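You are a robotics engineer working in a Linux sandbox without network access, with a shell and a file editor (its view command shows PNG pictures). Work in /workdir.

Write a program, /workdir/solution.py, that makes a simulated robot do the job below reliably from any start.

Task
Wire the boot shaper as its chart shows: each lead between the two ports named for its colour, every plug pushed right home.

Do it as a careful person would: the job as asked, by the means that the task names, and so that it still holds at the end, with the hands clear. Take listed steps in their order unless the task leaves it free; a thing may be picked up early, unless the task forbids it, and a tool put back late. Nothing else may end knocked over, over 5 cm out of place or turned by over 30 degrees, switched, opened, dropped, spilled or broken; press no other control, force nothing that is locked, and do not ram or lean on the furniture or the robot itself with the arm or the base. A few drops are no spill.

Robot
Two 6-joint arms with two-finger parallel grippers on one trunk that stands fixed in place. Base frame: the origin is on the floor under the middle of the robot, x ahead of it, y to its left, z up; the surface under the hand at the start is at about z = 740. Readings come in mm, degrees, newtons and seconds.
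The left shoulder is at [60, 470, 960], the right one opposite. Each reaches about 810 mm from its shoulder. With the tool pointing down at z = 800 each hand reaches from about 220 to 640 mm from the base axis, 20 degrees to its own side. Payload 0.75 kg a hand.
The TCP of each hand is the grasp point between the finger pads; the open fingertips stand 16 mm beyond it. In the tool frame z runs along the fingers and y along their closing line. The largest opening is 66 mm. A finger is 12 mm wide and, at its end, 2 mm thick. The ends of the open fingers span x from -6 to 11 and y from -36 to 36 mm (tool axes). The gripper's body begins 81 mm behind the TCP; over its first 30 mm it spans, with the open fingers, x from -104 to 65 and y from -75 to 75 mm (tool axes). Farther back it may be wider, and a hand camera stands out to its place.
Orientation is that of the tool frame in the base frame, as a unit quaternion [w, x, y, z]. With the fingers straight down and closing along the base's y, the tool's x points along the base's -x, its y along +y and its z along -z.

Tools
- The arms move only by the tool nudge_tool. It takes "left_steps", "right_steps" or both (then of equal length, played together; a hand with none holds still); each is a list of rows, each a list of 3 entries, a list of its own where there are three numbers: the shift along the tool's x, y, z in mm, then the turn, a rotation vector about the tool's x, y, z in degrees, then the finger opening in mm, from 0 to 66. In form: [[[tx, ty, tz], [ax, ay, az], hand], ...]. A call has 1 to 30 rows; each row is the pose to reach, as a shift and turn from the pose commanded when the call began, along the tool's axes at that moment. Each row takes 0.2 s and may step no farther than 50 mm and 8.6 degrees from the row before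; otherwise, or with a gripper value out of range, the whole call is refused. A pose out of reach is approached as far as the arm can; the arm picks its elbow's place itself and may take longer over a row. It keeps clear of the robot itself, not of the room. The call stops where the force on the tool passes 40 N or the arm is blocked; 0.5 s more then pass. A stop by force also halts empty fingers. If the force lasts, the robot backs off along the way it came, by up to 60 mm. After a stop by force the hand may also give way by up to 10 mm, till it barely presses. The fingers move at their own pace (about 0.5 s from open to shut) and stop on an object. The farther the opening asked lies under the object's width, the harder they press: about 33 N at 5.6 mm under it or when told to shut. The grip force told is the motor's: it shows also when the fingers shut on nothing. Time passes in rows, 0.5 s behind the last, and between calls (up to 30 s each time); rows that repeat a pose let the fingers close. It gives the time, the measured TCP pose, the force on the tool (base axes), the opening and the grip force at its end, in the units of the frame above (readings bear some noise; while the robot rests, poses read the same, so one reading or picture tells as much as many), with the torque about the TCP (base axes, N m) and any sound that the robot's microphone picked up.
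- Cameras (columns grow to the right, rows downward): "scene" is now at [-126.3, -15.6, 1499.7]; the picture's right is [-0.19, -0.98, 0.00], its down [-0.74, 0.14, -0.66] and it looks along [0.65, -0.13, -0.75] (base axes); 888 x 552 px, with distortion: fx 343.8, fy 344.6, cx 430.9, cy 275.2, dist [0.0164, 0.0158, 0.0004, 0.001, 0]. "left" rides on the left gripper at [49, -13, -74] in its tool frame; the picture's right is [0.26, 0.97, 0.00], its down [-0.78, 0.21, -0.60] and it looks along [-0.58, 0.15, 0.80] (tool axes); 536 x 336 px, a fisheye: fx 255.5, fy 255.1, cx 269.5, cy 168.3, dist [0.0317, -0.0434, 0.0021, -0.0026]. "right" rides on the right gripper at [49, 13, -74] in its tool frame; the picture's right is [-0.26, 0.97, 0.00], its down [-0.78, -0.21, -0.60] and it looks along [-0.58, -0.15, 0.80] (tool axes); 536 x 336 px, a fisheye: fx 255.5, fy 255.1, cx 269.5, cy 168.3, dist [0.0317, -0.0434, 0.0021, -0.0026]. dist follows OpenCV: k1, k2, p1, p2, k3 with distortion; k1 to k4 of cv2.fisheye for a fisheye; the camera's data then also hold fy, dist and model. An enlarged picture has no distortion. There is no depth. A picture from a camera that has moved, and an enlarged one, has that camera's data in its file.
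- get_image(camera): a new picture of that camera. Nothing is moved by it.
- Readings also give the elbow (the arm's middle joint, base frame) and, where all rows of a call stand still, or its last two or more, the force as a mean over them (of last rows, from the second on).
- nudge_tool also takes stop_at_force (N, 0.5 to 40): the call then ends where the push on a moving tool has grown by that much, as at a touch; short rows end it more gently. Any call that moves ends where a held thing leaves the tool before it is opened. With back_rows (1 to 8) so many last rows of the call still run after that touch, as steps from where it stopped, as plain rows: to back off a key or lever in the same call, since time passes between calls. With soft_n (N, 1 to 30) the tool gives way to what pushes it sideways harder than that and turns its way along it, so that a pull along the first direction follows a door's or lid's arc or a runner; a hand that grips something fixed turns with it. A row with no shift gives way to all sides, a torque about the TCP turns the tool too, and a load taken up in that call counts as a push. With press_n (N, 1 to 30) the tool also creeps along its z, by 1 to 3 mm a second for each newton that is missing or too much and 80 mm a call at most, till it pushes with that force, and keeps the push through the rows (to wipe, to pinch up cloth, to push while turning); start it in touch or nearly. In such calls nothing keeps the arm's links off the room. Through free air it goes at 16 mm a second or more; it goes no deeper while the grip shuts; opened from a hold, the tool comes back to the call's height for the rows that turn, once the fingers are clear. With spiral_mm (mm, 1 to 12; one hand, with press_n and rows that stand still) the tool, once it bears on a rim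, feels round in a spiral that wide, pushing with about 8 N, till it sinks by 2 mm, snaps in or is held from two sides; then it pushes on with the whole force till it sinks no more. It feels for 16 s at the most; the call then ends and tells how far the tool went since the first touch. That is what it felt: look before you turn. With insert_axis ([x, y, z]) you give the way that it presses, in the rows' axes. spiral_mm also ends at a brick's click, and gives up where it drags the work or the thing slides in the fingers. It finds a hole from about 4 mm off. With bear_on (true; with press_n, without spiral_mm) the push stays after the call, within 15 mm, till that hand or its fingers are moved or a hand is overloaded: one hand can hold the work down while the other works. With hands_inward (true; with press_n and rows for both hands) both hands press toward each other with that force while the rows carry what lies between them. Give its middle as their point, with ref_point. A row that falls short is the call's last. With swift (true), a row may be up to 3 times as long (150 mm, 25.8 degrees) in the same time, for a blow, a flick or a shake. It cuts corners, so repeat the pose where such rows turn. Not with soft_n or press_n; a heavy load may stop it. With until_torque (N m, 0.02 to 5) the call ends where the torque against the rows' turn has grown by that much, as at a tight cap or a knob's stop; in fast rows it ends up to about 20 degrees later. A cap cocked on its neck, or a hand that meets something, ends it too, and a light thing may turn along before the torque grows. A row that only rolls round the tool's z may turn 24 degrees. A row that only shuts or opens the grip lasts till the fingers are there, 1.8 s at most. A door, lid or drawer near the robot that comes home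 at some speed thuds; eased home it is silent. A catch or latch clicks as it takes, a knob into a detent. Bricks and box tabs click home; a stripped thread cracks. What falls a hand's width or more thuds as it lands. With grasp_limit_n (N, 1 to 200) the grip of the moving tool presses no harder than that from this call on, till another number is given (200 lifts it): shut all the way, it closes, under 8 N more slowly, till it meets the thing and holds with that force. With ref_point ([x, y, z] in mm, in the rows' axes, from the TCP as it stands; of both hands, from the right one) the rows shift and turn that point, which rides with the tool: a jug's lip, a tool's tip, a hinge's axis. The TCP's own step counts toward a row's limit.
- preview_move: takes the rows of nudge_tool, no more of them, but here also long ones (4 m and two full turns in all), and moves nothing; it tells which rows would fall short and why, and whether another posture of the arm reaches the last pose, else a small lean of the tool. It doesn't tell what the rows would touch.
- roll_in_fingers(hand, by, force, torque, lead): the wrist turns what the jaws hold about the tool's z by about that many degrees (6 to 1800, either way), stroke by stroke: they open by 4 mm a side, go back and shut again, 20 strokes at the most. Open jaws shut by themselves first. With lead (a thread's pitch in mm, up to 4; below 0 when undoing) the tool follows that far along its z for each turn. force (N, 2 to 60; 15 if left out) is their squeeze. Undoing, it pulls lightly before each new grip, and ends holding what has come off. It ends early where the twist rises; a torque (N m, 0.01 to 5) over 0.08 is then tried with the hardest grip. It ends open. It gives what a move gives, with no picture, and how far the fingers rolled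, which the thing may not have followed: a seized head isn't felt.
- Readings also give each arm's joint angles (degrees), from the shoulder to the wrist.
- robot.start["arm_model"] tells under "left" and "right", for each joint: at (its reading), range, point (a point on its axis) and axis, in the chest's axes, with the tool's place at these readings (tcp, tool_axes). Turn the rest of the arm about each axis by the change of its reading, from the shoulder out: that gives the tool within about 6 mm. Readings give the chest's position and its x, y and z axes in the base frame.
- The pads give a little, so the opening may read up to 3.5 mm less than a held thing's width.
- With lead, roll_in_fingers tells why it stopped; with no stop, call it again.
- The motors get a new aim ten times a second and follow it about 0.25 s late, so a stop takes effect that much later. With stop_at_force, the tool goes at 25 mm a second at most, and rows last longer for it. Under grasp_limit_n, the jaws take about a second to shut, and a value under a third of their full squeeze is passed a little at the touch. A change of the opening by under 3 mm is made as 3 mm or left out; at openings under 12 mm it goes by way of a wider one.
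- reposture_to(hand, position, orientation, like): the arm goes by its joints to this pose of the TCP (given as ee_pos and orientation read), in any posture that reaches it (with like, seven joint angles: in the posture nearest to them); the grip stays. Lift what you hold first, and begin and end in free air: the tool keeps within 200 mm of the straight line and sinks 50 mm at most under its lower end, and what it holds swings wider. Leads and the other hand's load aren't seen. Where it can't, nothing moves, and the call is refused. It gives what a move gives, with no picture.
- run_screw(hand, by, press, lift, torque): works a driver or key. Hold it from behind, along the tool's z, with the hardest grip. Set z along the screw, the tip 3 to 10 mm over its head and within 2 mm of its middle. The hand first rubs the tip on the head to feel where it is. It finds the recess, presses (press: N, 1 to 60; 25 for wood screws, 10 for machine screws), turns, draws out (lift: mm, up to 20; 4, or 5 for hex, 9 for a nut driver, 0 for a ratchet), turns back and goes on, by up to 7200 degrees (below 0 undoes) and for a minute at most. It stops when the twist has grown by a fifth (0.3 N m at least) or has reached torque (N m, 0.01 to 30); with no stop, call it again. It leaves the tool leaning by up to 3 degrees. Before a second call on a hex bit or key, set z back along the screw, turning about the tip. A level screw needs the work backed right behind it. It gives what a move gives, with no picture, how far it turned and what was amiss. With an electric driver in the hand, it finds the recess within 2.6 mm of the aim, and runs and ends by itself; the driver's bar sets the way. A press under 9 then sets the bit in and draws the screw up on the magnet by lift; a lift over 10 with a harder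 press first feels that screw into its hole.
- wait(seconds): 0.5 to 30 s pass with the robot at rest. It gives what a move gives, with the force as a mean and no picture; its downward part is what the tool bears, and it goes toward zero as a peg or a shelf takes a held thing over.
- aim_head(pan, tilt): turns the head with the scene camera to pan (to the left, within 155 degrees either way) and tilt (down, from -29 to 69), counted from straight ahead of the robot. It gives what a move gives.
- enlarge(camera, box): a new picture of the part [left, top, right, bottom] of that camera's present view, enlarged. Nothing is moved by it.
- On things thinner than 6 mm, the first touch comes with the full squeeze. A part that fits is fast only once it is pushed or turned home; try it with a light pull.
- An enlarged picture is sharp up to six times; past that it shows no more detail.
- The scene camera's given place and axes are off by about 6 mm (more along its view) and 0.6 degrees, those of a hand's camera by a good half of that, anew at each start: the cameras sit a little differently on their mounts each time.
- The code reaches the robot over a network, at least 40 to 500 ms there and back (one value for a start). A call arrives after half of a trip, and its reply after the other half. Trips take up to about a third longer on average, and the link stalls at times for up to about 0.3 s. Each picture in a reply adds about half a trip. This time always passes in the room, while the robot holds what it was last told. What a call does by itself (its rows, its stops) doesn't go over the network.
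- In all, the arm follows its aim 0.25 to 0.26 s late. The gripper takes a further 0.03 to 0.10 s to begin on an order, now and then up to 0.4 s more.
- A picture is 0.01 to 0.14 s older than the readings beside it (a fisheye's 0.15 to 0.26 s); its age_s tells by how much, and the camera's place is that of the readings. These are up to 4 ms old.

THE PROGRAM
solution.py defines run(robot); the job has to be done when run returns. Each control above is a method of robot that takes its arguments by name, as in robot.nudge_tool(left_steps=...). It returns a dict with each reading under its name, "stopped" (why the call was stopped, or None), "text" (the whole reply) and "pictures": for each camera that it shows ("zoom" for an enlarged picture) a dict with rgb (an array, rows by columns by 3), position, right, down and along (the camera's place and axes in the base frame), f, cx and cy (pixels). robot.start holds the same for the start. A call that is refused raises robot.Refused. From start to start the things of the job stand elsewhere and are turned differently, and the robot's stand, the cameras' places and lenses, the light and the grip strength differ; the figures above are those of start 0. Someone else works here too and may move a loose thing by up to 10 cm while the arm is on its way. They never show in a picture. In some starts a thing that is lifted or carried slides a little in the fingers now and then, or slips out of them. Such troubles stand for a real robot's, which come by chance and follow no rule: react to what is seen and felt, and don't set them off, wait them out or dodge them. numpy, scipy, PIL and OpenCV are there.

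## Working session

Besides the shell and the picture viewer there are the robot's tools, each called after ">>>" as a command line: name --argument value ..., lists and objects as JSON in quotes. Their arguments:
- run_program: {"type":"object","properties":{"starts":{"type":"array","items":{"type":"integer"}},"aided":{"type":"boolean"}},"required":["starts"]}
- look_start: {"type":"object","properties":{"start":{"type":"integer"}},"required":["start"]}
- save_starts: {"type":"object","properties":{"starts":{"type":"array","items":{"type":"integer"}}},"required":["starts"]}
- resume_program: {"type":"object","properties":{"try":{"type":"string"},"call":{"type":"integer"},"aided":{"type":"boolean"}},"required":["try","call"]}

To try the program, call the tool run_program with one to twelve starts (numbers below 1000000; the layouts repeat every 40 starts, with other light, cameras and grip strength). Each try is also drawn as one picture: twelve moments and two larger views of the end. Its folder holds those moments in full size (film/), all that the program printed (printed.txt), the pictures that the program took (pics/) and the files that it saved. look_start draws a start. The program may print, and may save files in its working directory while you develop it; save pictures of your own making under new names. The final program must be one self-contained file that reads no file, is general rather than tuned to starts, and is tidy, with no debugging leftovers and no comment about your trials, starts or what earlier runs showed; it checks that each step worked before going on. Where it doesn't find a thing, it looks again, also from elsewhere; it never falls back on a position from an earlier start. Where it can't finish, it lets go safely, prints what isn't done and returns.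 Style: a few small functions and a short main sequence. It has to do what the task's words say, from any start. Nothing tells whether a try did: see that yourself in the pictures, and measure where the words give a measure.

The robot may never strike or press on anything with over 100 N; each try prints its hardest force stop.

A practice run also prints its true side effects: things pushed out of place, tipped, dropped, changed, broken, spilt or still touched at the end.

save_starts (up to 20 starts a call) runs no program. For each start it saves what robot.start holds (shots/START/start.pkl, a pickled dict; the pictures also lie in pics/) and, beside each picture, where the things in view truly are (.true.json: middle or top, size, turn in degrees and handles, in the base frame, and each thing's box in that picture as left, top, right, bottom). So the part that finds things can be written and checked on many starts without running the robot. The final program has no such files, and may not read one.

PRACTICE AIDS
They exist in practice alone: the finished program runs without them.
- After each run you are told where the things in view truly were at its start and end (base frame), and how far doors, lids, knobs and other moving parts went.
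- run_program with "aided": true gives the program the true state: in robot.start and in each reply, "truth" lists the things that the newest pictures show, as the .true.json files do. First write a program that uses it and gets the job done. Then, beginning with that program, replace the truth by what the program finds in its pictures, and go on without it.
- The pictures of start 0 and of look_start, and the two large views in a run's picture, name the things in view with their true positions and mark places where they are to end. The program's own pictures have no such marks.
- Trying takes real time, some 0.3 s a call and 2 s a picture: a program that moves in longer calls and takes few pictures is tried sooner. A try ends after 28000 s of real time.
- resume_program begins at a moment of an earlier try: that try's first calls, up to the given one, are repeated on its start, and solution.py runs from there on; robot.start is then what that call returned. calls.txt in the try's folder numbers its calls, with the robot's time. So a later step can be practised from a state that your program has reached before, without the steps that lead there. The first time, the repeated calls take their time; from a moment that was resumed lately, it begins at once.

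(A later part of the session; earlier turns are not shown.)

```bash
cd /workdir && cat src/40* src/50*
```

```text
# ---------------------------------------------------------------- the arms

SHOULDERS = {"left": np.array([60.0, 470.0, 960.0]), "right": np.array([60.0, -470.0, 960.0])}
UPPER_ARM, FOREARM, HAND_LENGTH = np.array([59.55, 0.0, 300.0]), 300.0, 199.8
JOINT_RANGES = np.array([(-170, 170), (-95, 66), (25, 160), (-168, 168), (14, 118), (-168, 168)])
JOINT_PLAY = np.array([0.14, 1.1, 0.35, 0.12, 0.2, 0.12])
JOINT_STIFFNESS = np.array([3.0, 3.3, 6.5, 1.3, 2.2, 1.0])  # N m to a degree


def about(axis, degrees):
    c, s, R = np.cos(np.radians(degrees)), np.sin(np.radians(degrees)), np.eye(3)
    i, j = (axis + 1) % 3, (axis + 2) % 3
    R[i, i], R[i, j], R[j, i], R[j, j] = c, -s, s, c
    return R


def forward(hand, q):
    upper = about(2, q[0]) @ about(1, q[1])
    fore = upper @ about(1, q[2] - 90)
    R = fore @ about(0, q[3]) @ about(1, q[4]) @ about(0, q[5]) @ about(1, 90)
    return Pose(SHOULDERS[hand] + upper @ UPPER_ARM + FOREARM * fore[:, 0] + HAND_LENGTH * R[:, 2], R)


def inverse(hand, pose):
    """Joint angles for a tool pose, elbow up and wrist bent one way; None out of reach."""
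    x, y, z = pose.p - HAND_LENGTH * pose.R[:, 2] - SHOULDERS[hand]
    out, upper = np.hypot(x, y), np.linalg.norm(UPPER_ARM)
    span = np.hypot(out, z)
    cosine = (upper ** 2 + span ** 2 - FOREARM ** 2) / (2 * upper * span)
    if abs(cosine) > 1:
        return None
    lean = np.arctan2(out, z) - np.arccos(cosine)
    waist, shoulder, fore = np.degrees([np.arctan2(y, x), lean - np.arctan2(UPPER_ARM[0], UPPER_ARM[2]),
                                        np.arctan2(out - upper * np.sin(lean), z - upper * np.cos(lean))])
    M = (about(2, waist) @ about(1, fore - 90)).T @ pose.R @ about(1, -90)
    wrist = np.degrees([np.arctan2(M[1, 0], -M[2, 0]), np.arccos(np.clip(M[0, 0], -1, 1)), np.arctan2(M[0, 1], M[0, 2])])
    return np.r_[waist, shoulder, fore - shoulder, wrist]


def between(a, b, t):
    return Pose(a.p + t * (b.p - a.p), a.R @ turn(t * turn_vector(a.R.T @ b.R)))


def rows_between(hand, a, b, step):
    """Joint angles from a to b, so close that the tool goes at most step mm and 8 degrees each time."""
    for count in range(1, 400):
        rows = np.linspace(a, b, count + 1)
        poses = (forward(hand, q) for q in rows)
        if all(np.linalg.norm(n.p - m.p) < step and np.trace(m.R.T @ n.R) > 2.981 for m, n in pairwise(poses)):
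            break
    return list(rows[1:])


def levers(hand, q):
    """How far the TCP goes for a degree of each joint."""
    return np.array([forward(hand, q + 0.01 * e).p - forward(hand, q).p for e in np.eye(6)]) * 100


def reach(hand, q, point):
    """These joint angles with the wrist's kept and the others changed to bring the TCP to the point."""
    for _ in range(4):
        J = levers(hand, q)[:3]
        q = q + np.r_[np.linalg.solve(J @ J.T + 0.3 * np.eye(3), J @ (point - forward(hand, q).p)), 0, 0, 0]
        q = np.clip(q, *JOINT_RANGES.T)
    return q


def route_over(hand, a, b, height):
    """Joint angles that lift the TCP to this height, take it straight across as the wrist turns, and lower it."""
    start, end = forward(hand, a).p, forward(hand, b).p
    knots = np.array([(*start, 0), (*start[:2], max(start[2], height), 0), (*end[:2], max(end[2], height), 1), (*end, 1)])
    scale = np.r_[np.full(3, 1 / 25), np.abs(b - a).max() / 6]
    rows = [row for m, n in pairwise(knots) for row in np.linspace(m, n, int(np.linalg.norm((n - m) * scale) + 1.99))[1:]]
    return [reach(hand, a + row[3] * (b - a), row[:3]) for row in rows[:-1]] + [b]


class Trouble(Exception):
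    """A step did not work."""


class Arm:
    """One arm. Its joints sag and trail their commands, so each move leads them by what was last seen of that."""

    def __init__(self, robot, hand):
        self.robot, self.hand, self.snapped = robot, hand, False
        self.read(robot.start)
        self.aim, self.opening = self.joints, 66.0
        self.sag, self.camera_error = np.zeros(6), np.zeros(3)

    def read(self, reply):
        w, x, y, z = reply[self.hand + "_orientation"]
        self.pose = Pose(reply[self.hand + "_ee_pos"], Rotation.from_quat([x, y, z, w]).as_matrix())
        self.joints = inverse(self.hand, self.pose)
        self.gap = reply[self.hand + "_finger_gap"]
        self.reply = self.listen(reply)

    def listen(self, reply):
        """A plug snaps as it goes home and pops as it leaves."""
        snap, pop = (reply["text"].rfind(sound) for sound in ("snap", "pop"))
        self.snapped = snap > pop or snap == pop and self.snapped
        return reply

    def solve(self, pose):
        joints = inverse(self.hand, pose)
        if joints is None:
            raise Trouble(f"out of the {self.hand} arm's reach")
        return joints

    def command(self, aims, step=40.0, **options):
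        """Plays joint commands in rows of at most step mm. False if a call was stopped."""
        rows = [row for a, b in zip([self.aim, *aims], aims) for row in rows_between(self.hand, a, b, step)]
        rows += rows[-1:] * 2
        for first in range(0, len(rows), 30):
            origin = forward(self.hand, self.aim).inv
            poses = [origin @ forward(self.hand, q) for q in rows[first:first + 30]]
            steps = [[pose.p.tolist(), turn_vector(pose.R).tolist(), float(self.opening)] for pose in poses]
            self.read(self.robot.nudge_tool(**{self.hand + "_steps": steps}, **options))
            if self.reply["stopped"]:
                self.aim = self.joints + self.sag
                return False
            self.aim = rows[first:first + 30][-1]
        return True

    def follow(self, route, step=40.0, free=True):
        """Moves through these joint angles. In free air it must get there; otherwise it may end at a touch."""
        aims, play = [], np.clip(self.aim - self.joints - self.sag, -1.5 * JOINT_PLAY - 0.1, 1.5 * JOINT_PLAY + 0.1)
        for last, q in pairwise([self.joints, *route]):
            moving = np.abs(q - last) > 0.06
            play = np.where(moving, np.sign(q - last) * JOINT_PLAY, play)
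            aims.append(q + self.sag + play)
        through = self.command(aims, step)
        if free:
            if not through or np.linalg.norm(self.pose.p - forward(self.hand, route[-1]).p) > 35:
                raise Trouble(f"the {self.hand} arm was held up: {self.reply['stopped']}")
            self.sag = np.clip(self.sag + 0.7 * moving * (route[-1] - self.joints), -2.5, 2.5)

    def glide(self, goal, step=20.0, free=True):
        """Moves the tool straight to goal."""
        count = int(max(np.linalg.norm(goal.p - self.pose.p) / step, np.linalg.norm(turn_vector(self.pose.R.T @ goal.R)) / 5)) + 1
        self.follow([self.solve(between(self.pose, goal, t)) for t in np.linspace(0, 1, count + 1)[1:]], free=free)

    def touch_down(self, pose, rise=UP):
        """Lowers the tool along this line to the pose and on, step by step, until the bench holds it up; then eases off."""
        self.glide(pose.shifted(rise), step=5, free=False)
        for _ in range(7):
            last, aim = self.pose, self.aim
            if not self.command([aim + self.solve(last.shifted(-5 * rise)) - self.joints]):
                break
            if last.p[2] - self.pose.p[2] < 2.3 or self.reply[self.hand + "_contact_force"][2] > 20:
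                self.command([aim])
                break

    def relax(self):
        """Stops bearing on what the tool touches."""
        self.command([self.joints + self.sag])

    def push(self, pose, force, ease=True):
        """Bears for a second on what is at this pose, leading each joint by what it yields to its share of the force."""
        rest = self.solve(pose)
        torques = np.degrees(levers(self.hand, rest) @ force) / 1000
        lead = torques / JOINT_STIFFNESS + JOINT_PLAY * np.tanh(3 * torques)
        self.command([rest + self.sag + lead] * 5 + [rest + self.sag] * ease, step=15.0)

    def settle(self, pose):
        """Commands the pose outright, which is close by, so that the command is known again."""
        like = self.reply[self.hand + "_joint angles"]
        orientation = np.roll(Rotation.from_matrix(pose.R).as_quat(), 1).tolist()
        self.read(self.robot.reposture_to(hand=self.hand, position=pose.p.tolist(), orientation=orientation, like=like))
        self.aim = self.solve(pose)

    def grip(self, opening, squeeze=200):
        self.opening = opening
        if not self.command([self.aim], grasp_limit_n=squeeze):
            self.command([self.aim])

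    def look(self, box=(150, 0, 390, 260)):
        """This part of the hand camera's view, enlarged; without a box, all of it."""
        reply = self.robot.enlarge(camera=self.hand, box=list(box)) if box else self.robot.get_image(camera=self.hand)
        return View(self.listen(reply)["pictures"]["zoom" if box else self.hand], -self.pose.R @ self.camera_error)

    def fingers(self):
        return [self.pose(part) for part, _ in finger_shape(self.gap, 50.0)]

    def calibrate(self):
        """Finds how the camera sits, from where it shows the open fingertips."""
        view, shape = self.look((70, 0, 470, 250)), finger_shape(self.gap)
        tries = [fit(view, shape, self.pose @ Pose(shift), (3, 3, 3, 0.3, 0.3, 0.3), keep=lambda points: points[:, 2] > -12)
                 for shift in (np.zeros(3), *4 * np.eye(3), *-4 * np.eye(3))]
        self.camera_error = self.pose.inv(max(tries, key=lambda found: found[1].sum())[0].p)


# ---------------------------------------------------------------- what is known of the bench

AHEAD = Pose((540, 50, BENCH))


def hand_points(opening):
    """Points all over the hand, in the tool's frame, and the extra room that each should have."""
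    fingers = [(3 + sx * (5 + 0.35 * d), sy * (opening / 2 + y), 16 - d) for d in (0, 10, 22, 36, 50, 70)
               for y in (0, 3 + min(0.45 * d, 20)) for sx in (-1, 1) for sy in (-1, 1)]
    rail, mount = ((-24, 24), (-76, 76), (-100, -74)), ((-112, -20), (-23, 23), (-135, -92))
    camera, wrist = ((42, 66), (-26, 26), (-96, -70)), ((-32, 32), (-32, 32), (-210, -100))
    body = [point for block in (rail, mount, camera, wrist)
            for point in product(*(np.linspace(a, b, (b - a) // 33 + 2) for a, b in block))]
    return np.array(fingers + body), np.r_[np.zeros(len(fingers)), np.full(len(body), 5.0)]


def parking(hand):
    return Pose((300, np.sign(SHOULDERS[hand][1]) * 440, 1040), axes((-1, 0, 0), -UP))


def ray_gap(view, a, b):
    """How far point b lies from the line of sight to point a."""
    return np.linalg.norm(np.cross(unit(a - view.pose.p), b - view.pose.p))


def at_height(view, points, z):
    """Where the lines of sight to these points have this height."""
    return points + (view.pose.p - points) * (z - points[..., 2:]) / (view.pose.p[2] - points[..., 2:])


class Cell:
    """The arms, the rig, the ports whose plugs are home, and the plugs and cables last seen lying about."""

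    def __init__(self, robot):
        self.robot = robot
        self.arms = {hand: Arm(robot, hand) for hand in HANDS}
        self.rig, self.wide, self.view = AHEAD, None, None
        self.shift, self.shifts = np.zeros(3), []
        self.home, self.loose, self.cables = {}, {}, {}
        self.tries, self.misses, self.taken = dict.fromkeys(CHART, 0), [], []

    def port(self, name):
        return self.rig @ Pose((*PORTS[name], DECK))

    def open_ports(self, colour):
        return [name for name in CHART[colour] if name not in self.home]

    def due_ports(self, colour):
        """The ports that this lead may go into now.

        A finished lead sags over the port that it spans, so that one is filled before. The switch's lead is fastened at
        the far port first, lest it come to lie over the hand.
        """
        ports = self.open_ports(colour)
        if colour not in SPANNED:
            return ports[-1:]
        return [port for port in ports if SPANNED[colour] in self.home or port in SPANNED.values()]

    def anchor(self, colour):
        """Where the lead is already fast, or None."""
        return next((self.port(name).p for name in CHART[colour] if name in self.home), None)

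    def room(self, points):
        """How far each point stays off the rig, the plugs in it and the robot's platform."""
        posts = [(x - 8, x + 8, y - 8, y + 8, DECK + 55) for name, (x, y) in PORTS.items() if name in self.home]
        boxes = np.array([((x0, y0, -99), (x1, y1, top)) for x0, x1, y0, y1, top in SOLIDS + posts])
        platform = np.maximum(points[..., 0] - PLATFORM_EDGE, points[..., 2] - PLATFORM_TOP)
        return np.minimum(clearance(self.rig.inv(points), boxes), platform)

    def bench(self, z):
        """A grid over the part of the bench where the leads can be."""
        x, y = self.rig.p[:2].round()
        return plane((max(PLATFORM_EDGE - 30, x - 330), y - 580), (x + 110, y + 580), z)

    def travel(self, arm, goal, load=None):
        """Takes the tool to goal over the obstacles; with a load, whose far end is this point, as low as it can."""
        points = np.vstack([hand_points(arm.opening)[0], np.zeros(3) if load is None else load])

        def cost(height):
            rooms = np.array([self.room(forward(arm.hand, q)(points)).min() for q in routes[height]])
            return 3 * (np.maximum(25 - rooms, 0) ** 2).sum() + height

        heights = range(920 if load is None else 840, 1030, 25)
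        routes = {height: route_over(arm.hand, arm.joints, arm.solve(goal), height) for height in heights}
        arm.follow(routes[min(routes, key=cost)], step=45.0)

    def park(self, arm):
        pose = parking(arm.hand)
        if np.linalg.norm(arm.pose.p - pose.p) > 30:
            sag = arm.sag
            self.travel(arm, pose)
            arm.settle(pose)
            arm.sag = sag

    def clear(self):
        for arm in self.arms.values():
            self.park(arm)

    def prepare(self):
        self.clear()
        for arm in self.arms.values():
            arm.calibrate()
        self.find_rig()

    def enlarge(self, low, high):
        """The head camera's view between these corners."""
        box = np.r_[np.maximum(low, 0), np.minimum(high, self.wide.rgb.shape[1::-1])].astype(int).tolist()
        return View(self.robot.enlarge(camera="scene", box=box)["pictures"]["zoom"], self.shift)

    def find_rig(self):
        for pan, tilt in ((0, 55), (-12, 48), (12, 48)):
            self.robot.aim_head(pan=pan, tilt=tilt)
            self.wide = View(self.robot.get_image(camera="scene")["pictures"]["scene"])
            names = sorted(PORTS, key=lambda name: name != "START")
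            self.rig, contrasts = match_rig(self.wide, AHEAD, (60, 100, 0, 0, 0, 3), names)
            if (contrasts > 0.2).sum() >= 7:
                return
        raise Trouble("the boot shaper was not found")

    def survey(self):
        """Looks over the bench from the head, whose view is shifted to agree with what the hands have seen so far."""
        self.clear()
        if self.shifts:
            change = np.median(self.shifts, 0) * (1, 1, 0) - self.shift
            self.shift, self.rig, self.wide.pose = self.shift + change, self.rig.shifted(change), self.wide.pose.shifted(change)
        corners = self.wide.project([(x, self.rig.p[1] + y, BENCH) for x in (PLATFORM_EDGE, self.rig.p[0] + 110) for y in (-600, 600)])
        first, self.view = self.view is None, self.enlarge(corners.min(0), corners.max(0))
        if first:
            self.rig = match_rig(self.view, self.rig, (4, 4, 0, 0, 0, 1), list(PORTS))[0]
        self.loose = {colour: self.candidates(self.view, colour)[:len(self.open_ports(colour))] for colour in CHART}
        self.cables = self.trace(self.view, self.bench(BENCH + 2))

    def trace(self, view, grid, hiding=()):
        """The maps of the cables over this grid."""
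        coarse = grid[::4, ::4]
        bare = np.minimum(self.room(coarse), self.room(at_height(view, coarse, BENCH + 35))) > 10
        for part in hiding:
            corners = hull(view, part)[1]
            bare &= [[cv2.pointPolygonTest(corners, uv, True) < -12 for uv in row] for row in view.project(coarse).tolist()]
        return cable_maps(top_view(view, grid), bare.repeat(4, 0).repeat(4, 1)[:grid.shape[0], :grid.shape[1]], 90 if hiding else 350)

    def missed(self, colour, pose, within):
        """How often a hand has failed to see a plug here that points this way, give or take so many degrees."""
        return sum(name == colour and np.linalg.norm(pose.p - other.p) < 15 and angle(pose.R[:, 0], other.R[:, 0]) <= within
                   for name, other in self.misses)

    def candidates(self, view, colour):
        """What looks like a loose plug of this colour in a picture of the bench, the likeliest first."""
        if not self.open_ports(colour):
            return []
        fixed = [(self.port(name)((0, 0, z)), 18) for name in self.home for z in (5, 20, 35)]
        fixed += [(self.port(name).p, 16) for name in PORTS if colour == "black"] + [(self.rig(BUTTON), 26)]
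        found = []
        for score, pose in spot_plugs(view, colour, self.bench(BENCH + WIDTH[colour] / 2)):
            on_deck = Pose(at_height(view, pose.p, pose.p[2] + DECK), pose.R)
            if self.room(on_deck.p - 12 * UP) < -2 and on_deck.p[0] > PLATFORM_EDGE:
                pose = on_deck
            if self.room(pose.p) > -4 and all(ray_gap(view, pose.p, point) > radius for point, radius in fixed):
                shaded = colour == "black" and self.room(pose.p) < 18
                found.append((score * 0.7 ** (self.missed(colour, pose, 180) + shaded), pose))
        return [pose for score, pose in sorted(found, key=lambda spot: -spot[0]) if score > 0.25]

    def examine(self, view, colour, guess):
        """The score and pose of a plug at guess. One whose mate is in a port may be standing on its pin's tip."""
        found = []
        for yaw, (roll, pitch) in product((0, 180), [(0, 0), (45, 0)] + [(0, 40)] * (self.anchor(colour) is not None)):
            z = guess.p[2] + pitch * (PIN[colour] + 10) / 72
            way = Pose(at_height(view, guess.p, z), guess.R @ about(2, yaw) @ turn((roll, pitch, 0)))
            pose, rating = sight(view, colour, swung(way))
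            pose = Pose((*at_height(view, pose.p, z)[:2], guess.p[2]), level(pose).R)
            plain = rating[0] > (0.72 if colour == "black" else 0.6)
            found.append((rating @ WEIGHTS * plain - 0.4 * self.missed(colour, pose, 45), pose))
        return max(found, key=lambda sighting: sighting[0])

    def confirm(self, colour, view=None):
        """Keeps those candidates that prove to be plugs, in the given picture or else in close-ups from the head."""
        plugs = []
        for guess in self.candidates(view or self.view, colour)[:7]:
            middle = self.wide.project(guess.p)
            score, pose = self.examine(view or self.enlarge(middle - (74, 46), middle + (74, 46)), colour, guess)
            if score > 2.7 and all(np.linalg.norm(pose.p - plug.p) > 12 for plug in plugs):
                plugs.append(pose)
            if len(plugs) == len(self.open_ports(colour)):
                break
        self.loose[colour] = plugs

    def search(self, colour):
        """Looks with the hands' cameras where the platform and the switch hide the bench from the head."""
        side = np.sign(sum(PORTS[name][1] for name in CHART[colour]) or 1)
        for y in side * np.array([400, 200, -200, -400]):
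            arm = self.arms["left" if y > 0 else "right"]
            self.travel(arm, Pose((300, y, 930), axes((0, np.sign(y), 0), -UP)))
            self.confirm(colour, arm.look((90, 0, 450, 230)))
            if abs(y) < 300:
                self.park(arm)
            if self.loose[colour]:
                break
```

```bash
cd /workdir && cat src/60*
```

```text
# ---------------------------------------------------------------- planning

SPAN = 320.0  # a carried plug drags its mate along from this far
SLACK = 255.0  # how far from its port the other end of a lead can be carried
TETHER = 195.0  # and how near it is drawn when it is let go
BACK = 90.0
TILTS = (72, 55, 90)
BODY, NECK, CABLE, NOSE = 3, 23, 45, -24  # how far behind a plug's middle the fingers take it
PIVOT, LIMIT = 30.0, 700.0  # costs
PAD = np.array([3.0, 0.0, 9.5])


def cheapest(options):
    return min(options, key=lambda option: option[0], default=(np.inf, None))


class Grasp:
    """A way to take a lying plug: the angle from its pin to the fingers, the hand's yaw about it, its roll, and where."""

    def __init__(self, colour, tilt=55, yaw=0, roll=0, rear=BODY):
        self.colour, self.tilt, self.rear, self.turned = colour, tilt, rear, 180 * (abs(yaw) > 90)
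        self.pivotable = rear == BODY and not self.turned
        self.insertable = self.pivotable and tilt == 55 and abs(roll) < 20
        self.kind = tilt, self.turned, self.pivotable, self.insertable
        width, skew = {BODY: WIDTH[colour], NOSE: 4.0}.get(rear, 7.0), np.radians(abs(abs(yaw) - self.turned))
        self.opening = width / np.cos(skew) + 12 * np.tan(skew) + (11 if rear == NOSE else 14)
        R = about(2, yaw) @ about(0, roll) @ about(1, tilt - 90) @ about(0, 180)
        tips = np.array(list(product((-2, 8), (-width / 2 - 3, width / 2 + 3), (16,)))) @ R.T
        self.tool = Pose((*((-rear, 0, 0) - R @ PAD)[:2], 2.5 - WIDTH[colour] / 2 - tips[:, 2].min()), R)
        self.points, self.margins = hand_points(self.opening)
        self.cost = (50 + 2 * abs(roll)) * skew + 1.5 * abs(roll) + 1.5 * abs(rear - BODY)

    @cached_property
    def squared(self):
        """The grasp once the fingers have squared the plug."""
        return Grasp(self.colour, self.tilt, self.turned, 0, self.rear)


@cache
def all_grasps(colour):
    slants = [*product((0, -15, 15, -30, 30), (0, -15, 15)), (0, -30), (0, 30)]
    ways = product(TILTS, (0, 180), slants, (BODY, NECK, CABLE, NOSE))
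    grasps = [Grasp(colour, tilt, turned + yaw, roll, rear) for tilt, turned, (yaw, roll), rear in ways]
    return sorted(grasps, key=lambda grasp: grasp.cost)


def strain(hand, tool, back=BACK):
    """The cost of the postures at this tool pose and on the way in along the fingers; infinite out of range."""
    postures = [inverse(hand, tool @ Pose((0, 0, -d))) for d in (0, back)]
    if any(q is None for q in postures) or np.abs(postures[0] - postures[1]).max() > 70:
        return np.inf
    spare = min(np.min([q - JOINT_RANGES[:, 0], JOINT_RANGES[:, 1] - q]) for q in postures)
    return np.inf if spare < 2 else 2 * max(14 - spare, 0)


def grasp_cost(cell, hand, target, grasp):
    """How awkward this grasp is on a plug, or a piece of cable, that lies so; infinite where it cannot be done."""
    tool = target @ grasp.tool
    cost = strain(hand, tool)
    if cost == np.inf:
        return cost
    points = tool(grasp.points)
    way = np.array([points, points - 40 * tool.R[:, 2]])
    rooms = cell.room(way) - grasp.margins
    if rooms.min() < -1 or (points[:, 2] - 2 * grasp.margins).min() < BENCH - 9:
        return np.inf
    others = [other((x, 0, 0)) for colour, plugs in cell.loose.items() for other in plugs for x in range(-20, 11 + int(PIN[colour]), 10)
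              if np.linalg.norm(other.p - target.p) > 8]
    crowding = max(14 - np.linalg.norm(points[:, None] - others, axis=2).min(), 0) if others else 0
    repeats = sum(np.linalg.norm(tool.p - taken.p) < 15 and np.trace(tool.R.T @ taken.R) > 2.9 for taken in cell.taken)
    return cost + grasp.cost + 4 * max(12 - rooms.min(), 0) + 25 * max(2 - rooms.min(), 0) + 6 * crowding + 120 * repeats


def adjusted(cell, hand, target, grasp, seen):
    """The best grasp of this kind, for which the hand need not turn much, on a target that proves to point as seen."""
    planned, target = target @ grasp.tool, Pose(target.p, seen.R)
    if angle(planned.R[:, 1], (target @ grasp.tool).R[:, 1]) < 6:
        return grasp
    cost, grasp = cheapest((grasp_cost(cell, hand, target, other) + np.linalg.norm(turn_vector(planned.R.T @ target.R @ other.tool.R)) / 2, other)
                           for other in all_grasps(grasp.colour) if other.kind == grasp.kind)
    if cost == np.inf:
        raise Trouble("there is no room for the hand")
    return grasp


def upright(disc, azimuth, gap=0.0):
    """A plug's pose over a port, its upper face toward a hand that points this way; at gap 0 it is home."""
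    return Pose(disc((0, 0, HALF_BODY + gap)), axes(-disc.R[:, 2], -heading(azimuth)))


def stance(cell, hand, port, held):
    """The cost and azimuth of the best way for this hand to put a plug, held so, into the port."""
    (points, margins), best = hand_points(28.0), (np.inf, None)
    for azimuth in range(-130, 131, 5):
        tool = upright(cell.port(port), azimuth) @ held.inv
        cost = strain(hand, tool, 110.0)
        if cost < np.inf:
            clear = (cell.room(tool(points)) - margins)[points[:, 2] < -10].min()
            cost += 3 * max(70 - inverse(hand, tool)[2], 0) + 3 * max(10 - clear, 0) + abs(azimuth) / 5
            best = cheapest([best, (cost if clear > -3 else np.inf, azimuth)])
    return best


def distance(a, b):
    """On the level."""
    return np.hypot(*(a - b)[:2])


def trailing(cell, plug, point, slack=SPAN):
    """Where a loose plug comes to lie when its mate is taken to the point, and the cost of that."""
    way = (plug.p - point) * (1, 1, 0)
    drag = np.linalg.norm(way) - slack
    if drag <= 0:
        return plug, 0.2 * max(-0.3 * slack - drag, 0)
    end = Pose(plug.p - drag * unit(way), axes(way, UP))
    return end, 0.15 * drag + 70 * (cell.room(np.linspace(plug.p, end.p, 8)[1:]).min() < 10)


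Move = namedtuple("Move", "hand target grasp spot port by_cable", defaults=[False])


class Plan:
    """Weighs what to do next with a lead.

    In a move, a hand takes a plug or the cable and goes to a spot on the bench, to a port, or by the one to the other.
    """

    def __init__(self, cell, colour):
        self.cell, self.colour, self.ports, self.anchor = cell, colour, cell.due_ports(colour), cell.anchor(colour)
        self.pressing, self.slanted, self.steep = (Grasp(colour, tilt) for tilt in (45, 55, 90))
        self.stances = {}
        for port in self.ports:
            costs = {hand: stance(cell, hand, port, self.slanted.tool.inv)[0] for hand in HANDS}
            self.stances |= {(hand, port): cost - min(costs.values()) for hand, cost in costs.items() if cost < np.inf}

    def takes(self, target):
        """The cost, hand and grasp of the cheapest workable grasp of each kind."""
        kinds = {}
        for grasp, hand in product(all_grasps(self.colour), HANDS):
            kind = hand, grasp.kind
            best = kinds.get(kind, (np.inf,))
            if grasp.cost < best[0]:
                kinds[kind] = cheapest([best, (grasp_cost(self.cell, hand, target, grasp), hand, grasp)])
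        return [take for take in kinds.values() if take[0] < np.inf]

    def onward(self, hand, mate):
        """The cost and name of the best port for a plug in this hand, with what that does to the mate."""
        ways = []
        for port in self.ports:
            cost, point = self.stances.get((hand, port), np.inf), self.cell.port(port).p
            if mate and cost < np.inf:
                end, drag = trailing(self.cell, mate, point, TETHER)
                cost += drag + 2.5 * max(55 - self.cell.room(end.p), 0) + 2 * max(170 - distance(mate.p, point), 0)
            ways.append((cost, port))
        return cheapest(ways)

    def within(self, point, length):
        return self.anchor is None or distance(point, self.anchor) < length

    def free_points(self, room):
        """Points of the bench that have this much room and that the lead can reach."""
        grid = self.cell.bench(BENCH + WIDTH[self.colour] / 2)[:-170:22, ::30].reshape(-1, 3)
        grid = grid[(self.cell.room(grid) > room) & (grid[:, 0] > max(PLATFORM_EDGE + 80, self.cell.rig.p[0] - 280))]
        return [point for point in grid if self.within(point, SLACK)]

    def places(self, plug, mate):
        """The cost of bringing the plug to each free point, its pose there in line with its cable, and the mate's."""
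        others = [other.p for plugs in self.cell.loose.values() for other in plugs if other is not plug]
        cables = self.cell.bench(BENCH)[sum(self.cell.cables[colour] for colour in CHART if colour != self.colour) > 0][::10]
        for point in self.free_points(45):
            end, cost = trailing(self.cell, mate or plug @ Pose((-240, 0, 0)), point)
            tail = end.p if self.anchor is None else self.anchor
            cost = cost if self.anchor is None else 0.3 * max(180 - distance(point, tail), 0)
            cost += 0.08 * distance(point, plug.p) + 0.5 * max(80 - self.cell.room(point), 0)
            cost += sum(1.5 * max(70 - distance(point, other), 0) for other in others)
            cost += 1.5 * (40 - np.linalg.norm(cables - point, axis=1).min(initial=40))
            yield cost, Pose(point, axes((point - tail) * (1, 1, 0), UP)), mate and end

    def pivot(self, hand, places):
        """The cost, spot and port of the best way for this hand to swivel its plug on the bench and go on to a port."""
        best = (LIMIT, None, None)
        for cost, place, mate in places:
            onward, port = self.onward(hand, mate) if cost < best[0] else (np.inf, None)
            for yaw in range(-105, 106, 15):
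                taut = 0 if self.anchor is None else max(distance(place.p, self.anchor) + 0.6 * abs(yaw) - SLACK + 20, 0)
                total = PIVOT + cost + onward + 0.3 * abs(yaw) + taut
                if total < best[0]:
                    laid = place @ Pose(R=about(2, yaw))
                    best = cheapest([best, (total + grasp_cost(self.cell, hand, laid, self.pressing), laid @ self.pressing.tool, port)])
        return best

    def prospect(self, plug, mate):
        """The cost of going on with a plug that is to lie so, which its cable may swing either way."""
        costs = np.full(3, 260 + 0.3 * min(abs(plug.p[1] - self.cell.port(port).p[1]) for port in self.ports))
        for hand in {hand for hand, _ in self.stances}:
            takes = [min(grasp_cost(self.cell, hand, plug @ Pose(R=about(2, yaw)), grasp) + extra
                         for grasp, extra in ((self.slanted, 0), (self.steep, PIVOT + 20))) for yaw in (-30, 0, 30)]
            costs = np.minimum(costs, self.onward(hand, mate)[0] + np.array(takes))
        return costs.mean()

    def insertion(self, plug, mate, takes, places):
        """The best move that ends with this plug in a port."""
        best = (LIMIT, None)
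        for hand in {hand for hand, _ in self.stances}:
            onward, port = self.onward(hand, mate)
            for kind, (cost, spot, port) in (("insertable", (onward, None, port)), ("pivotable", self.pivot(hand, places))):
                best = cheapest([best] + [(cost + take, Move(hand, plug, grasp, spot, port))
                                          for take, by, grasp in takes if by == hand and getattr(grasp, kind)])
        return best

    def relocation(self, plug, takes, places, limit):
        """The best move, under this cost, that lays the plug where the lead is easier to go on with."""
        best = (limit, None)
        for cost, place, mate in places:
            if cost + min(take[0] for take in takes) < best[0] and distance(place.p, plug.p) > 50 and self.within(place.p, TETHER + 10):
                cost += min(self.prospect(place, mate), self.prospect(mate, place) if mate else np.inf)
                for (take, hand, grasp), yaw in product(takes, (0, -25, 25, -50, 50)):
                    total, laid = cost + take + 0.5 * abs(yaw), place @ Pose(R=about(2, yaw))
                    if total < best[0]:
                        total += grasp_cost(self.cell, hand, laid, grasp.squared) - grasp.squared.cost
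                        best = cheapest([best, (total, Move(hand, plug, grasp, laid @ grasp.squared.tool, None))])
        return best

    def plug_move(self):
        """The best move of one of the loose plugs, or None."""
        plugs, best, toll = self.cell.loose[self.colour], (LIMIT, None), 70 + 15 * self.cell.tries[self.colour]
        for plug in plugs:
            mate, takes = next((other for other in plugs if other is not plug), None), self.takes(plug)
            if takes:
                places = sorted(self.places(plug, mate), key=lambda place: place[0])
                best = cheapest([best, self.insertion(plug, mate, takes, places)])
                cost, move = self.relocation(plug, takes, places, best[0] - toll if best[1] else LIMIT)
                best = (cost + toll, move) if move else best
        return best[1]

    def tug(self):
        """A move that takes the cable near an end that is hidden or hemmed in, and draws that end into the open; or None."""
        cell, plugs, best = self.cell, self.cell.loose[self.colour], (np.inf, None)
        points = cell.bench(BENCH + WIDTH[self.colour] / 2)[cell.cables[self.colour] > 0]
        if not len(points):
            return None
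        if len(plugs) == len(cell.open_ports(self.colour)):
            end = plugs[cell.tries[self.colour] % len(plugs)].p
        else:
            known = [plug.p for plug in plugs] + ([] if self.anchor is None else [self.anchor])
            end = points[(cell.room(points) - sum(np.linalg.norm(points - point, axis=1) for point in known)).argmin()]
        shifts = sorted((point - end for point in self.free_points(70) if distance(point, end) > 70), key=np.linalg.norm)[:12]
        for piece in sorted(cable_poses(points), key=lambda piece: distance(piece.p, end)):
            far = (0.6 if self.anchor is None else 3) * abs(distance(piece.p, end) - 50)
            for (take, hand, grasp), shift in product(self.takes(piece) if far < best[0] else (), shifts):
                laid, cost = piece.shifted(shift * (1, 1, 0)), far + take + 0.3 * np.linalg.norm(shift) + (90 - grasp.tilt)
                if cost < best[0] and grasp.rear == BODY and (self.within(laid.p, 190) or not self.within(piece.p, distance(laid.p, self.anchor))):
                    best = cheapest([best, (cost + grasp_cost(cell, hand, laid, grasp), Move(hand, piece, grasp, laid @ grasp.tool, None, True))])
        return best[1]
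```

```bash
cd /workdir && cat src/70* src/90*
```

```text
# ---------------------------------------------------------------- handling a plug

SWAYS = ((0, 0), (0, 0), (7, 0), (-7, 0), (0, 7), (0, -7))
FORCES = (21, 25, 29, 32, 32)
GIVE = 0.15  # mm to a newton that the arm bends without its readings showing it
SHOULDER_GRIP = (-26.5, 0, 0)
LOOSE = 4  # N: a squeeze that lets a plug swivel between the fingers


def find_plug(arm, colour, guess):
    """The lying plug as the hand's camera shows it round about guess, or None. It may stand on its pin's tip."""
    view = arm.look()
    ray = unit(guess.p - view.pose.p)
    ways = ((8, 0, 0), (0, 0, 0), (-8, 0, 0), (-2, 45, 0), (-8, 0, 20), (-14, 0, 42))
    guesses = [pose @ Pose(R=turn((roll, pitch, 0))) for depth, roll, pitch in ways for pose in swung(guess.shifted(depth * ray))]
    pose, rating = sight(view, colour, guesses, arm.fingers(), (3, 2, 4, 7, 6, 4))
    return level(pose) if rating @ WEIGHTS > 2.2 and angle(level(pose).R[:, 0], guess.R[:, 0]) < 30 else None


def find_cable(cell, arm, colour, guess):
    """The piece of cable nearest to guess that the hand's camera shows, or None."""
    view, grid = arm.look(), plane(guess.p[:2] - 70, guess.p[:2] + 70, guess.p[2])
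    pieces = [Pose(piece.p, axes(piece.R[:, 0] * np.sign(piece.R[:, 0] @ guess.R[:, 0]), UP))
              for piece in cable_poses(grid[cell.trace(view, grid, arm.fingers())[colour] > 0])]
    return cheapest((distance(piece.p, guess.p) + angle(piece.R[:, 0], guess.R[:, 0]) / 2, piece) for piece in pieces
                    if angle(piece.R[:, 0], guess.R[:, 0]) < 35)[1]


def locate(cell, arm, move, guess):
    """The move's target as the hand's camera shows it."""
    colour = move.grasp.colour
    seen = find_cable(cell, arm, colour, guess) if move.by_cable else find_plug(arm, colour, guess)
    if seen is None or distance(seen.p, move.target.p) > 50:
        cell.misses.append((colour, move.target))
        raise Trouble("it is not where it was seen")
    return seen


def pick(cell, arm, move):
    """Closes in on the move's target under the hand's camera and takes it. Returns how far off it lay."""
    arm.opening = move.grasp.opening
    cell.travel(arm, move.target @ move.grasp.tool @ Pose((0, 0, -BACK)))
    seen = locate(cell, arm, move, move.target)
    grasp = adjusted(cell, arm.hand, move.target, move.grasp, seen)
    arm.opening = grasp.opening
    arm.glide((seen @ grasp.tool @ Pose((0, 0, -25))).shifted(10 * UP), step=15)
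    seen = locate(cell, arm, move, seen)
    cell.shifts.append(cell.shift + seen.p - move.target.p)
    arm.glide((seen @ grasp.tool).shifted(10 * UP), step=10, free=False)
    arm.touch_down(seen @ grasp.tool)
    arm.grip(0)
    if arm.gap > 1.38 * WIDTH[grasp.colour] or arm.gap < 2 and grasp.rear in (BODY, NECK) and not move.by_cable:
        raise Trouble(f"the fingers closed to {arm.gap} mm")
    return (seen.p - move.target.p) * (1, 1, 0)


def lift(arm):
    arm.glide((arm.pose @ Pose((0, 0, -20))).shifted(25 * UP))


def set_down(cell, arm, spot):
    """Carries what the hand holds to this tool pose and presses it on the bench, held so loosely that it lies flat."""
    rise = spot.R[:, 2] / spot.R[2, 2]
    cell.travel(arm, spot.shifted(18 * rise + 27 * UP), load=np.array([0, 0, 45]))
    arm.glide(spot.shifted(18 * rise))
    arm.grip(0, LOOSE)
    arm.touch_down(spot, rise)


def let_go(arm, colour):
    """Opens the fingers and draws them off along their length."""
    arm.grip(min(max(arm.gap + 4, WIDTH[colour] + 13), 66))
    arm.glide(arm.pose @ Pose((0, 0, -55)), step=12, free=False)


def find_port(cell, view, port):
    """The port's disc in the hand's picture, told from its neighbours by the pattern of all ports; None if in doubt."""
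    names, matches = sorted(PORTS, key=lambda name: name != port), []
    for y in range(-56, 57, 28):
        rig, contrasts = match_rig(view, cell.rig.shifted((0, y, 0)), (15, 12, 10, 2, 2, 3), names)
        disc = rig @ Pose((*PORTS[port], DECK))
        matches.append(((distance(disc.p, cell.port(port).p) / 45) ** 2 - np.tanh(2 * contrasts).sum(), disc, contrasts[0]))
    cost, disc, contrast = cheapest(matches)
    rival = cheapest(match for match in matches if distance(match[1].p, disc.p) > 35)[0]
    return disc if contrast > 0.3 and rival > cost + 0.8 else None


def follow_disc(view, guess, spread, hiding, afield):
    """The disc's pose and the share of its rim that is seen; where that is small, it may be looked for farther afield."""
    spread, ray = (spread, spread, spread, 2.5, 2.5, 0.1), unit(guess.p - view.pose.p)
    fits = [fit(view, DISC, guess, spread, hiding)]
    if afield and fits[0][1] < 0.9:
        radius = int(9 * view.f[0] / np.linalg.norm(guess.p - view.pose.p))
        starts = seek(view, DISC, [guess.shifted(depth * ray) for depth in range(-30, 31, 6)], hiding, radius)
        fits += [fit(view, DISC, start, spread, hiding) for start in starts[:3]]
    pose, shares = max(fits, key=lambda found: found[1][0] - np.linalg.norm(found[0].p - guess.p) / 200)
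    return pose, shares[0]


class Insertion:
    """A plug in the fingers and the port that it goes into, both as the hand's camera last showed them."""

    def __init__(self, cell, arm, colour, port):
        self.cell, self.arm, self.colour, self.port, self.pin = cell, arm, colour, port, PIN[colour]
        self.held, self.disc, self.standing, self.azimuth = Grasp(colour).tool.inv, cell.port(port), None, None
        self.done = False

    def tool(self, gap):
        """The tool's pose that holds the plug upright over its hole, this far from home."""
        return upright(self.disc, self.azimuth, gap) @ self.held.inv

    def offset(self, x):
        """Where this point of the plug's axis is, from the middle of the disc."""
        return self.disc.inv(self.arm.pose(self.held((x, 0, 0))))

    def gap(self):
        return self.offset(HALF_BODY)[2]

    def check_grip(self):
        if self.arm.gap < 4.3:
            raise Trouble("the plug slipped out of the fingers")

    def see_hold(self):
        """Finds how the plug lies in the fingers, and tells whether it can go into the port like that."""
        self.check_grip()
        arm = self.arm
        guesses = [arm.pose @ self.held @ Pose((-d, 0, d), about(1, pitch)) for d in (-6, 0, 6, 12) for pitch in range(-24, 25, 12)]
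        pose, rating = sight(arm.look(), self.colour, guesses, arm.fingers(), (3, 1.5, 3, 3, 6, 2))
        self.held = arm.pose.inv @ pose
        along, _, above = self.held.inv(PAD)
        square = rating @ WEIGHTS > 2.2 and arm.gap < WIDTH[self.colour] + 0.8
        return square and 33 < angle(self.held.R[:, 0], UP) < 72 and along < 8 and -10 < above < 7.5

    def look(self, spread=1.2, box=(150, 0, 390, 260), afield=False):
        """Follows the disc and the plug, which has either stayed in the fingers or stayed in the hole, in a new picture."""
        arm, shape, free = self.arm, plug_shape(self.colour), self.gap() > self.pin
        view, side, plug = arm.look(box), spread if arm.opening else 0.7, arm.pose @ self.held
        self.disc, share = follow_disc(view, self.disc, spread + 2, arm.fingers() + [plug(part) for part, _ in shape], afield)
        fits = [fit(view, shape, guess, (spread, side, spread, 1, 2 * spread, 1.5 * side), arm.fingers(),
                    keep=lambda points: self.disc.inv(guess(points))[:, 2] > 1)
                for guess in [plug] + ([] if free else [self.disc @ self.standing])]
        plug, shares = max(fits, key=lambda found: found[1] @ WEIGHTS)
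        self.held, self.standing = arm.pose.inv @ plug, self.disc.inv @ plug
        if shares[0] < 0.4 or share < 0.5 and free:
            raise Trouble("the plug or the port is not to be seen")
        return view

    def crossed(self, view):
        """Whether the picture shows another lead's cable on the disc."""
        rgb = view.sample(view.project(self.disc([[r * heading(a) + 2 * UP for a in range(0, 360, 10)] for r in (5, 8, 11)])))
        return any((strength(rgb, colour) > 0.15).sum() > 10 for colour in SPANNED if colour != self.colour)

    def wound(self, view):
        """Whether the picture shows the lead's own cable across the root of the pin."""
        plug = self.arm.pose @ self.held
        body = hull(view, plug(plug_shape(self.colour)[0][0]))[1]
        probes = view.project(plug([(x, y, 0) for x in range(16, 27) for y in range(-4, 5, 2)]))
        clear = [cv2.pointPolygonTest(body, uv, True) < -3 for uv in probes.tolist()]
        return self.colour in SPANNED and ((strength(view.sample(probes[None])[0], self.colour) > 0.15) & clear).sum() > 9

    def approach(self):
        """Carries the plug to just over its port."""
        arm, cell = self.arm, self.cell
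        self.azimuth = stance(cell, arm.hand, self.port, self.held)[1]
        if self.azimuth is None:
            raise Trouble("the hand cannot get at the port")
        outward = np.sign(PORTS[self.port][1]) or np.sign(SHOULDERS[arm.hand][1])
        lookout = upright(self.disc, self.azimuth) @ Grasp(self.colour, 44).tool @ Pose((22, 0, -110))
        for side in (35, -25, 70):
            cell.travel(arm, lookout @ Pose((0, side * outward, 0)), load=self.held((HALF_BODY + self.pin, 0, 0)))
            self.check_grip()
            if disc := find_port(cell, arm.look(None), self.port):
                break
        else:
            raise Trouble(f"{self.port} cannot be told from its neighbours")
        self.disc = disc
        wound = self.wound(self.look(2.5, (110, 0, 430, 260), afield=True))
        arm.glide(self.tool(self.pin + 14).shifted(-10 * heading(self.azimuth)))
        view = self.look(1.5, afield=True)
        if wound and self.wound(view):
            raise Trouble("the cable has wound round the pin")
        if self.crossed(view):
            self.sweep()

    def align(self, ahead):
        """Brings the pin's tip just over the hole, or this far beyond it."""
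        shift = ahead * heading(self.azimuth)
        for _ in range(4):
            self.arm.glide(self.tool(self.pin + 3).shifted(shift), step=5)
            self.check_grip()
            self.look()
            if np.linalg.norm((self.offset(HALF_BODY + self.pin) - shift @ self.disc.R)[:2]) < 1.3:
                break
        return shift

    def enter(self):
        """Puts the pin into the hole, trying a little nearer and farther where it lands on the rim."""
        for ahead in (0, 0, 1.2, -1.2, 2.2, -2.2):
            shift = self.align(ahead)
            tool = self.tool(self.pin - 8).shifted(shift)
            self.arm.glide(tool, step=2, free=False)
            for force in (6, 14):
                self.arm.push(tool, -force * UP)
                self.look(2)
                if self.gap() < self.pin - 5 or self.arm.snapped:
                    return True
                if self.gap() > self.pin - 2:
                    break
        return False

    def sliding(self, since):
        """Whether the fingers have slid along the plug since they held it so, or would meet the deck before it is home."""
        tips = self.disc.inv(self.tool(0)(np.vstack([part for part, _ in finger_shape(self.arm.gap)])))
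        return tips[:, 2].min() < 1 or (self.held.inv(PAD) - since.inv(PAD))[0] > 7

    def home(self):
        """A plug that pinches a cable may snap, too, but stands 2 to 3 mm proud."""
        return self.arm.snapped and self.gap() < 1.5

    def press(self, entry, force, sway=(0, 0)):
        """Pushes the plug down its hole from where the tool entered it."""
        arm, down = self.arm, -self.disc.R[:, 2]
        depth = (arm.pose.p - entry.p) @ down + max(self.gap() - self.pin / 3, 0) + GIVE * force
        arm.push(entry.shifted(depth * down), np.r_[sway, 0] + force * down)
        if arm.snapped:
            arm.relax()
            self.standing = Pose(HALF_BODY * UP, self.standing.R)
        self.look(2)

    def seat(self):
        """Sways the plug under a light push until it slides, then pushes harder and harder until it is home."""
        entry, held = self.arm.pose, self.held
        for sway in SWAYS:
            self.press(entry, 15, sway)
            if self.sliding(held) or self.gap() < 0.3 * self.pin + 1:
                entry = self.arm.pose if any(sway) else entry
                break
        for force in FORCES:
            if self.home() or self.sliding(held) or self.gap() > self.pin:
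                break
            self.press(entry, force)
        self.arm.relax()

    def take_neck(self):
        """Leaves the plug standing in its hole and takes it by the neck, so that the fingers bear on its shoulders."""
        arm, R = self.arm, self.tool(0).R
        arm.grip(WIDTH[self.colour] + 12)
        for _ in range(4):
            arm.glide(Pose((self.disc @ self.standing)(SHOULDER_GRIP) - R @ PAD, R), step=5)
            self.held = arm.pose.inv @ self.disc @ self.standing
            self.look(2.5)
            if np.abs(self.held.inv(PAD) - SHOULDER_GRIP).max() < 1.8:
                break
        arm.grip(0)
        self.look(2.5)

    def draw_out(self):
        """Pulls the plug straight up, harder and harder, and tells whether it came out of its hole."""
        for force in (12, *FORCES):
            if self.gap() < 0.6 * self.pin:
                self.arm.push(self.arm.pose, force * UP, ease=False)
                self.arm.relax()
                self.look(2.5)
        if self.gap() < 0.6 * self.pin:
            return False
        self.arm.glide(self.tool(self.pin + 8), step=5, free=False)
        self.arm.snapped = False
        self.look(2)
        return True

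    def sweep(self):
        """Circles the pin's tip outward over the disc, to push off a cable that lies there."""
        self.align(0)
        spiral = [self.tool(self.pin).shifted(min(4 + a / 25, 24) * heading(a)) for a in range(0, 900, 30)]
        self.arm.follow([self.arm.solve(pose) for pose in spiral + [self.tool(self.pin + 12)]], free=False)
        self.look(2.5)

    def drive_home(self):
        """Enters the plug and seats it. Where it jams it is taken by the neck; where it stops just short, tried anew."""
        for again in (False, True, True, True):
            if self.gap() < self.pin - 2 and (self.gap() > 4 or not self.draw_out()):
                self.take_neck()
            else:
                if again:
                    self.sweep()
                if not self.enter():
                    continue
            self.seat()
            if self.home():
                self.done = True
                return
        if not self.arm.snapped:
            self.draw_out()
        raise Trouble(f"the plug did not go right home in {self.port}")

    def run(self):
        """A plug that has snapped in, or that will not come out again, is left in its port."""
        self.arm.snapped = False
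        self.approach()
        try:
            self.drive_home()
        finally:
            if not self.arm.snapped:
                self.arm.glide(self.tool(self.pin + 20), step=5, free=False)
            if self.arm.snapped or self.gap() < 0.6 * self.pin:
                self.cell.home[self.port] = self
                let_go(self.arm, self.colour)


# ---------------------------------------------------------------- the job

MOST_MOVES = 50


def next_lead(cell):
    """The lead to work on: one side after the other, what lies on top first, the switch's lead last; trouble waits."""

    def rank(colour):
        side = [other for other in CHART if other == colour or SPANNED.get(colour) in CHART[other]]
        above = [other for other in SPANNED if cell.open_ports(other)]
        covers = [(other, lead) for other, lead in product(above, side)
                  if other != lead and lies_over(cell.cables[other], cell.cables[lead])]
        return (cell.tries[colour] // 7 + 2 * (colour not in SPANNED), sum(len(cell.open_ports(lead)) for lead in side),
                len(cell.open_ports(colour)), sum(other not in side for other, _ in covers), sum(lead == colour for _, lead in covers))

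    return min((colour for colour in CHART if cell.due_ports(colour)), key=rank)


def choose_move(cell, colour):
    """The next move for this lead, from the head's pictures or else from the hands'."""
    cell.confirm(colour)
    plan, seen = Plan(cell, colour), len(cell.loose[colour])
    if seen < len(cell.open_ports(colour)) == 2 and cell.tries[colour] % 3 and (move := plan.tug()):
        return move
    if not seen and (cell.tries[colour] % 3 != 1 or not plan.tug()):
        cell.search(colour)
    return plan.plug_move() or plan.tug()


def carry_out(cell, arm, move):
    colour = move.grasp.colour
    spot = (move.spot or move.target @ move.grasp.tool).shifted(pick(cell, arm, move))
    if not move.port:
        lift(arm)
        set_down(cell, arm, spot)
        return let_go(arm, colour)
    for flatten in (move.spot is not None, True):
        if flatten:
            lift(arm)
            set_down(cell, arm, spot)
            arm.grip(0)
        lift(arm)
        insertion = Insertion(cell, arm, colour, move.port)
        if insertion.see_hold():
            return insertion.run()
    raise Trouble("the plug lies askew in the fingers")


def recover(cell, arm, move):
    """Lays down what the hand still holds in the air, and clears the hand."""
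    try:
        if arm.opening == 0 and arm.gap > 2 and arm.pose.p[2] > move.target.p[2] + 30:
            set_down(cell, arm, move.spot or move.target @ move.grasp.tool)
    finally:
        let_go(arm, move.grasp.colour)


def advance(cell):
    """Looks over the bench and takes one lead a step on."""
    cell.survey()
    colour = next_lead(cell)
    cell.tries[colour] += 1
    move = choose_move(cell, colour)
    if move is None:
        raise Trouble(f"no way to take the {colour} lead")
    try:
        carry_out(cell, cell.arms[move.hand], move)
    except (Trouble, cell.robot.Refused):
        recover(cell, cell.arms[move.hand], move)
        raise
    finally:
        cell.taken.append(move.target @ move.grasp.tool)


def attempt(step, cell):
    """Runs a step and tells whether it worked."""
    try:
        step(cell)
    except (Trouble, cell.robot.Refused) as trouble:
        print(f"A step failed: {trouble}")
        return False
    return True


def run(robot):
    cell = Cell(robot)
    if any(attempt(Cell.prepare, cell) for _ in range(2)):
        for _ in range(MOST_MOVES):
            if len(cell.home) < len(PORTS):
                attempt(advance, cell)
    attempt(Cell.clear, cell)
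    for colour, ports in CHART.items():
        for port in ports:
            if port not in cell.home or not cell.home[port].done:
                print(f"Not done: the {colour} lead is not home in {port}.")
```

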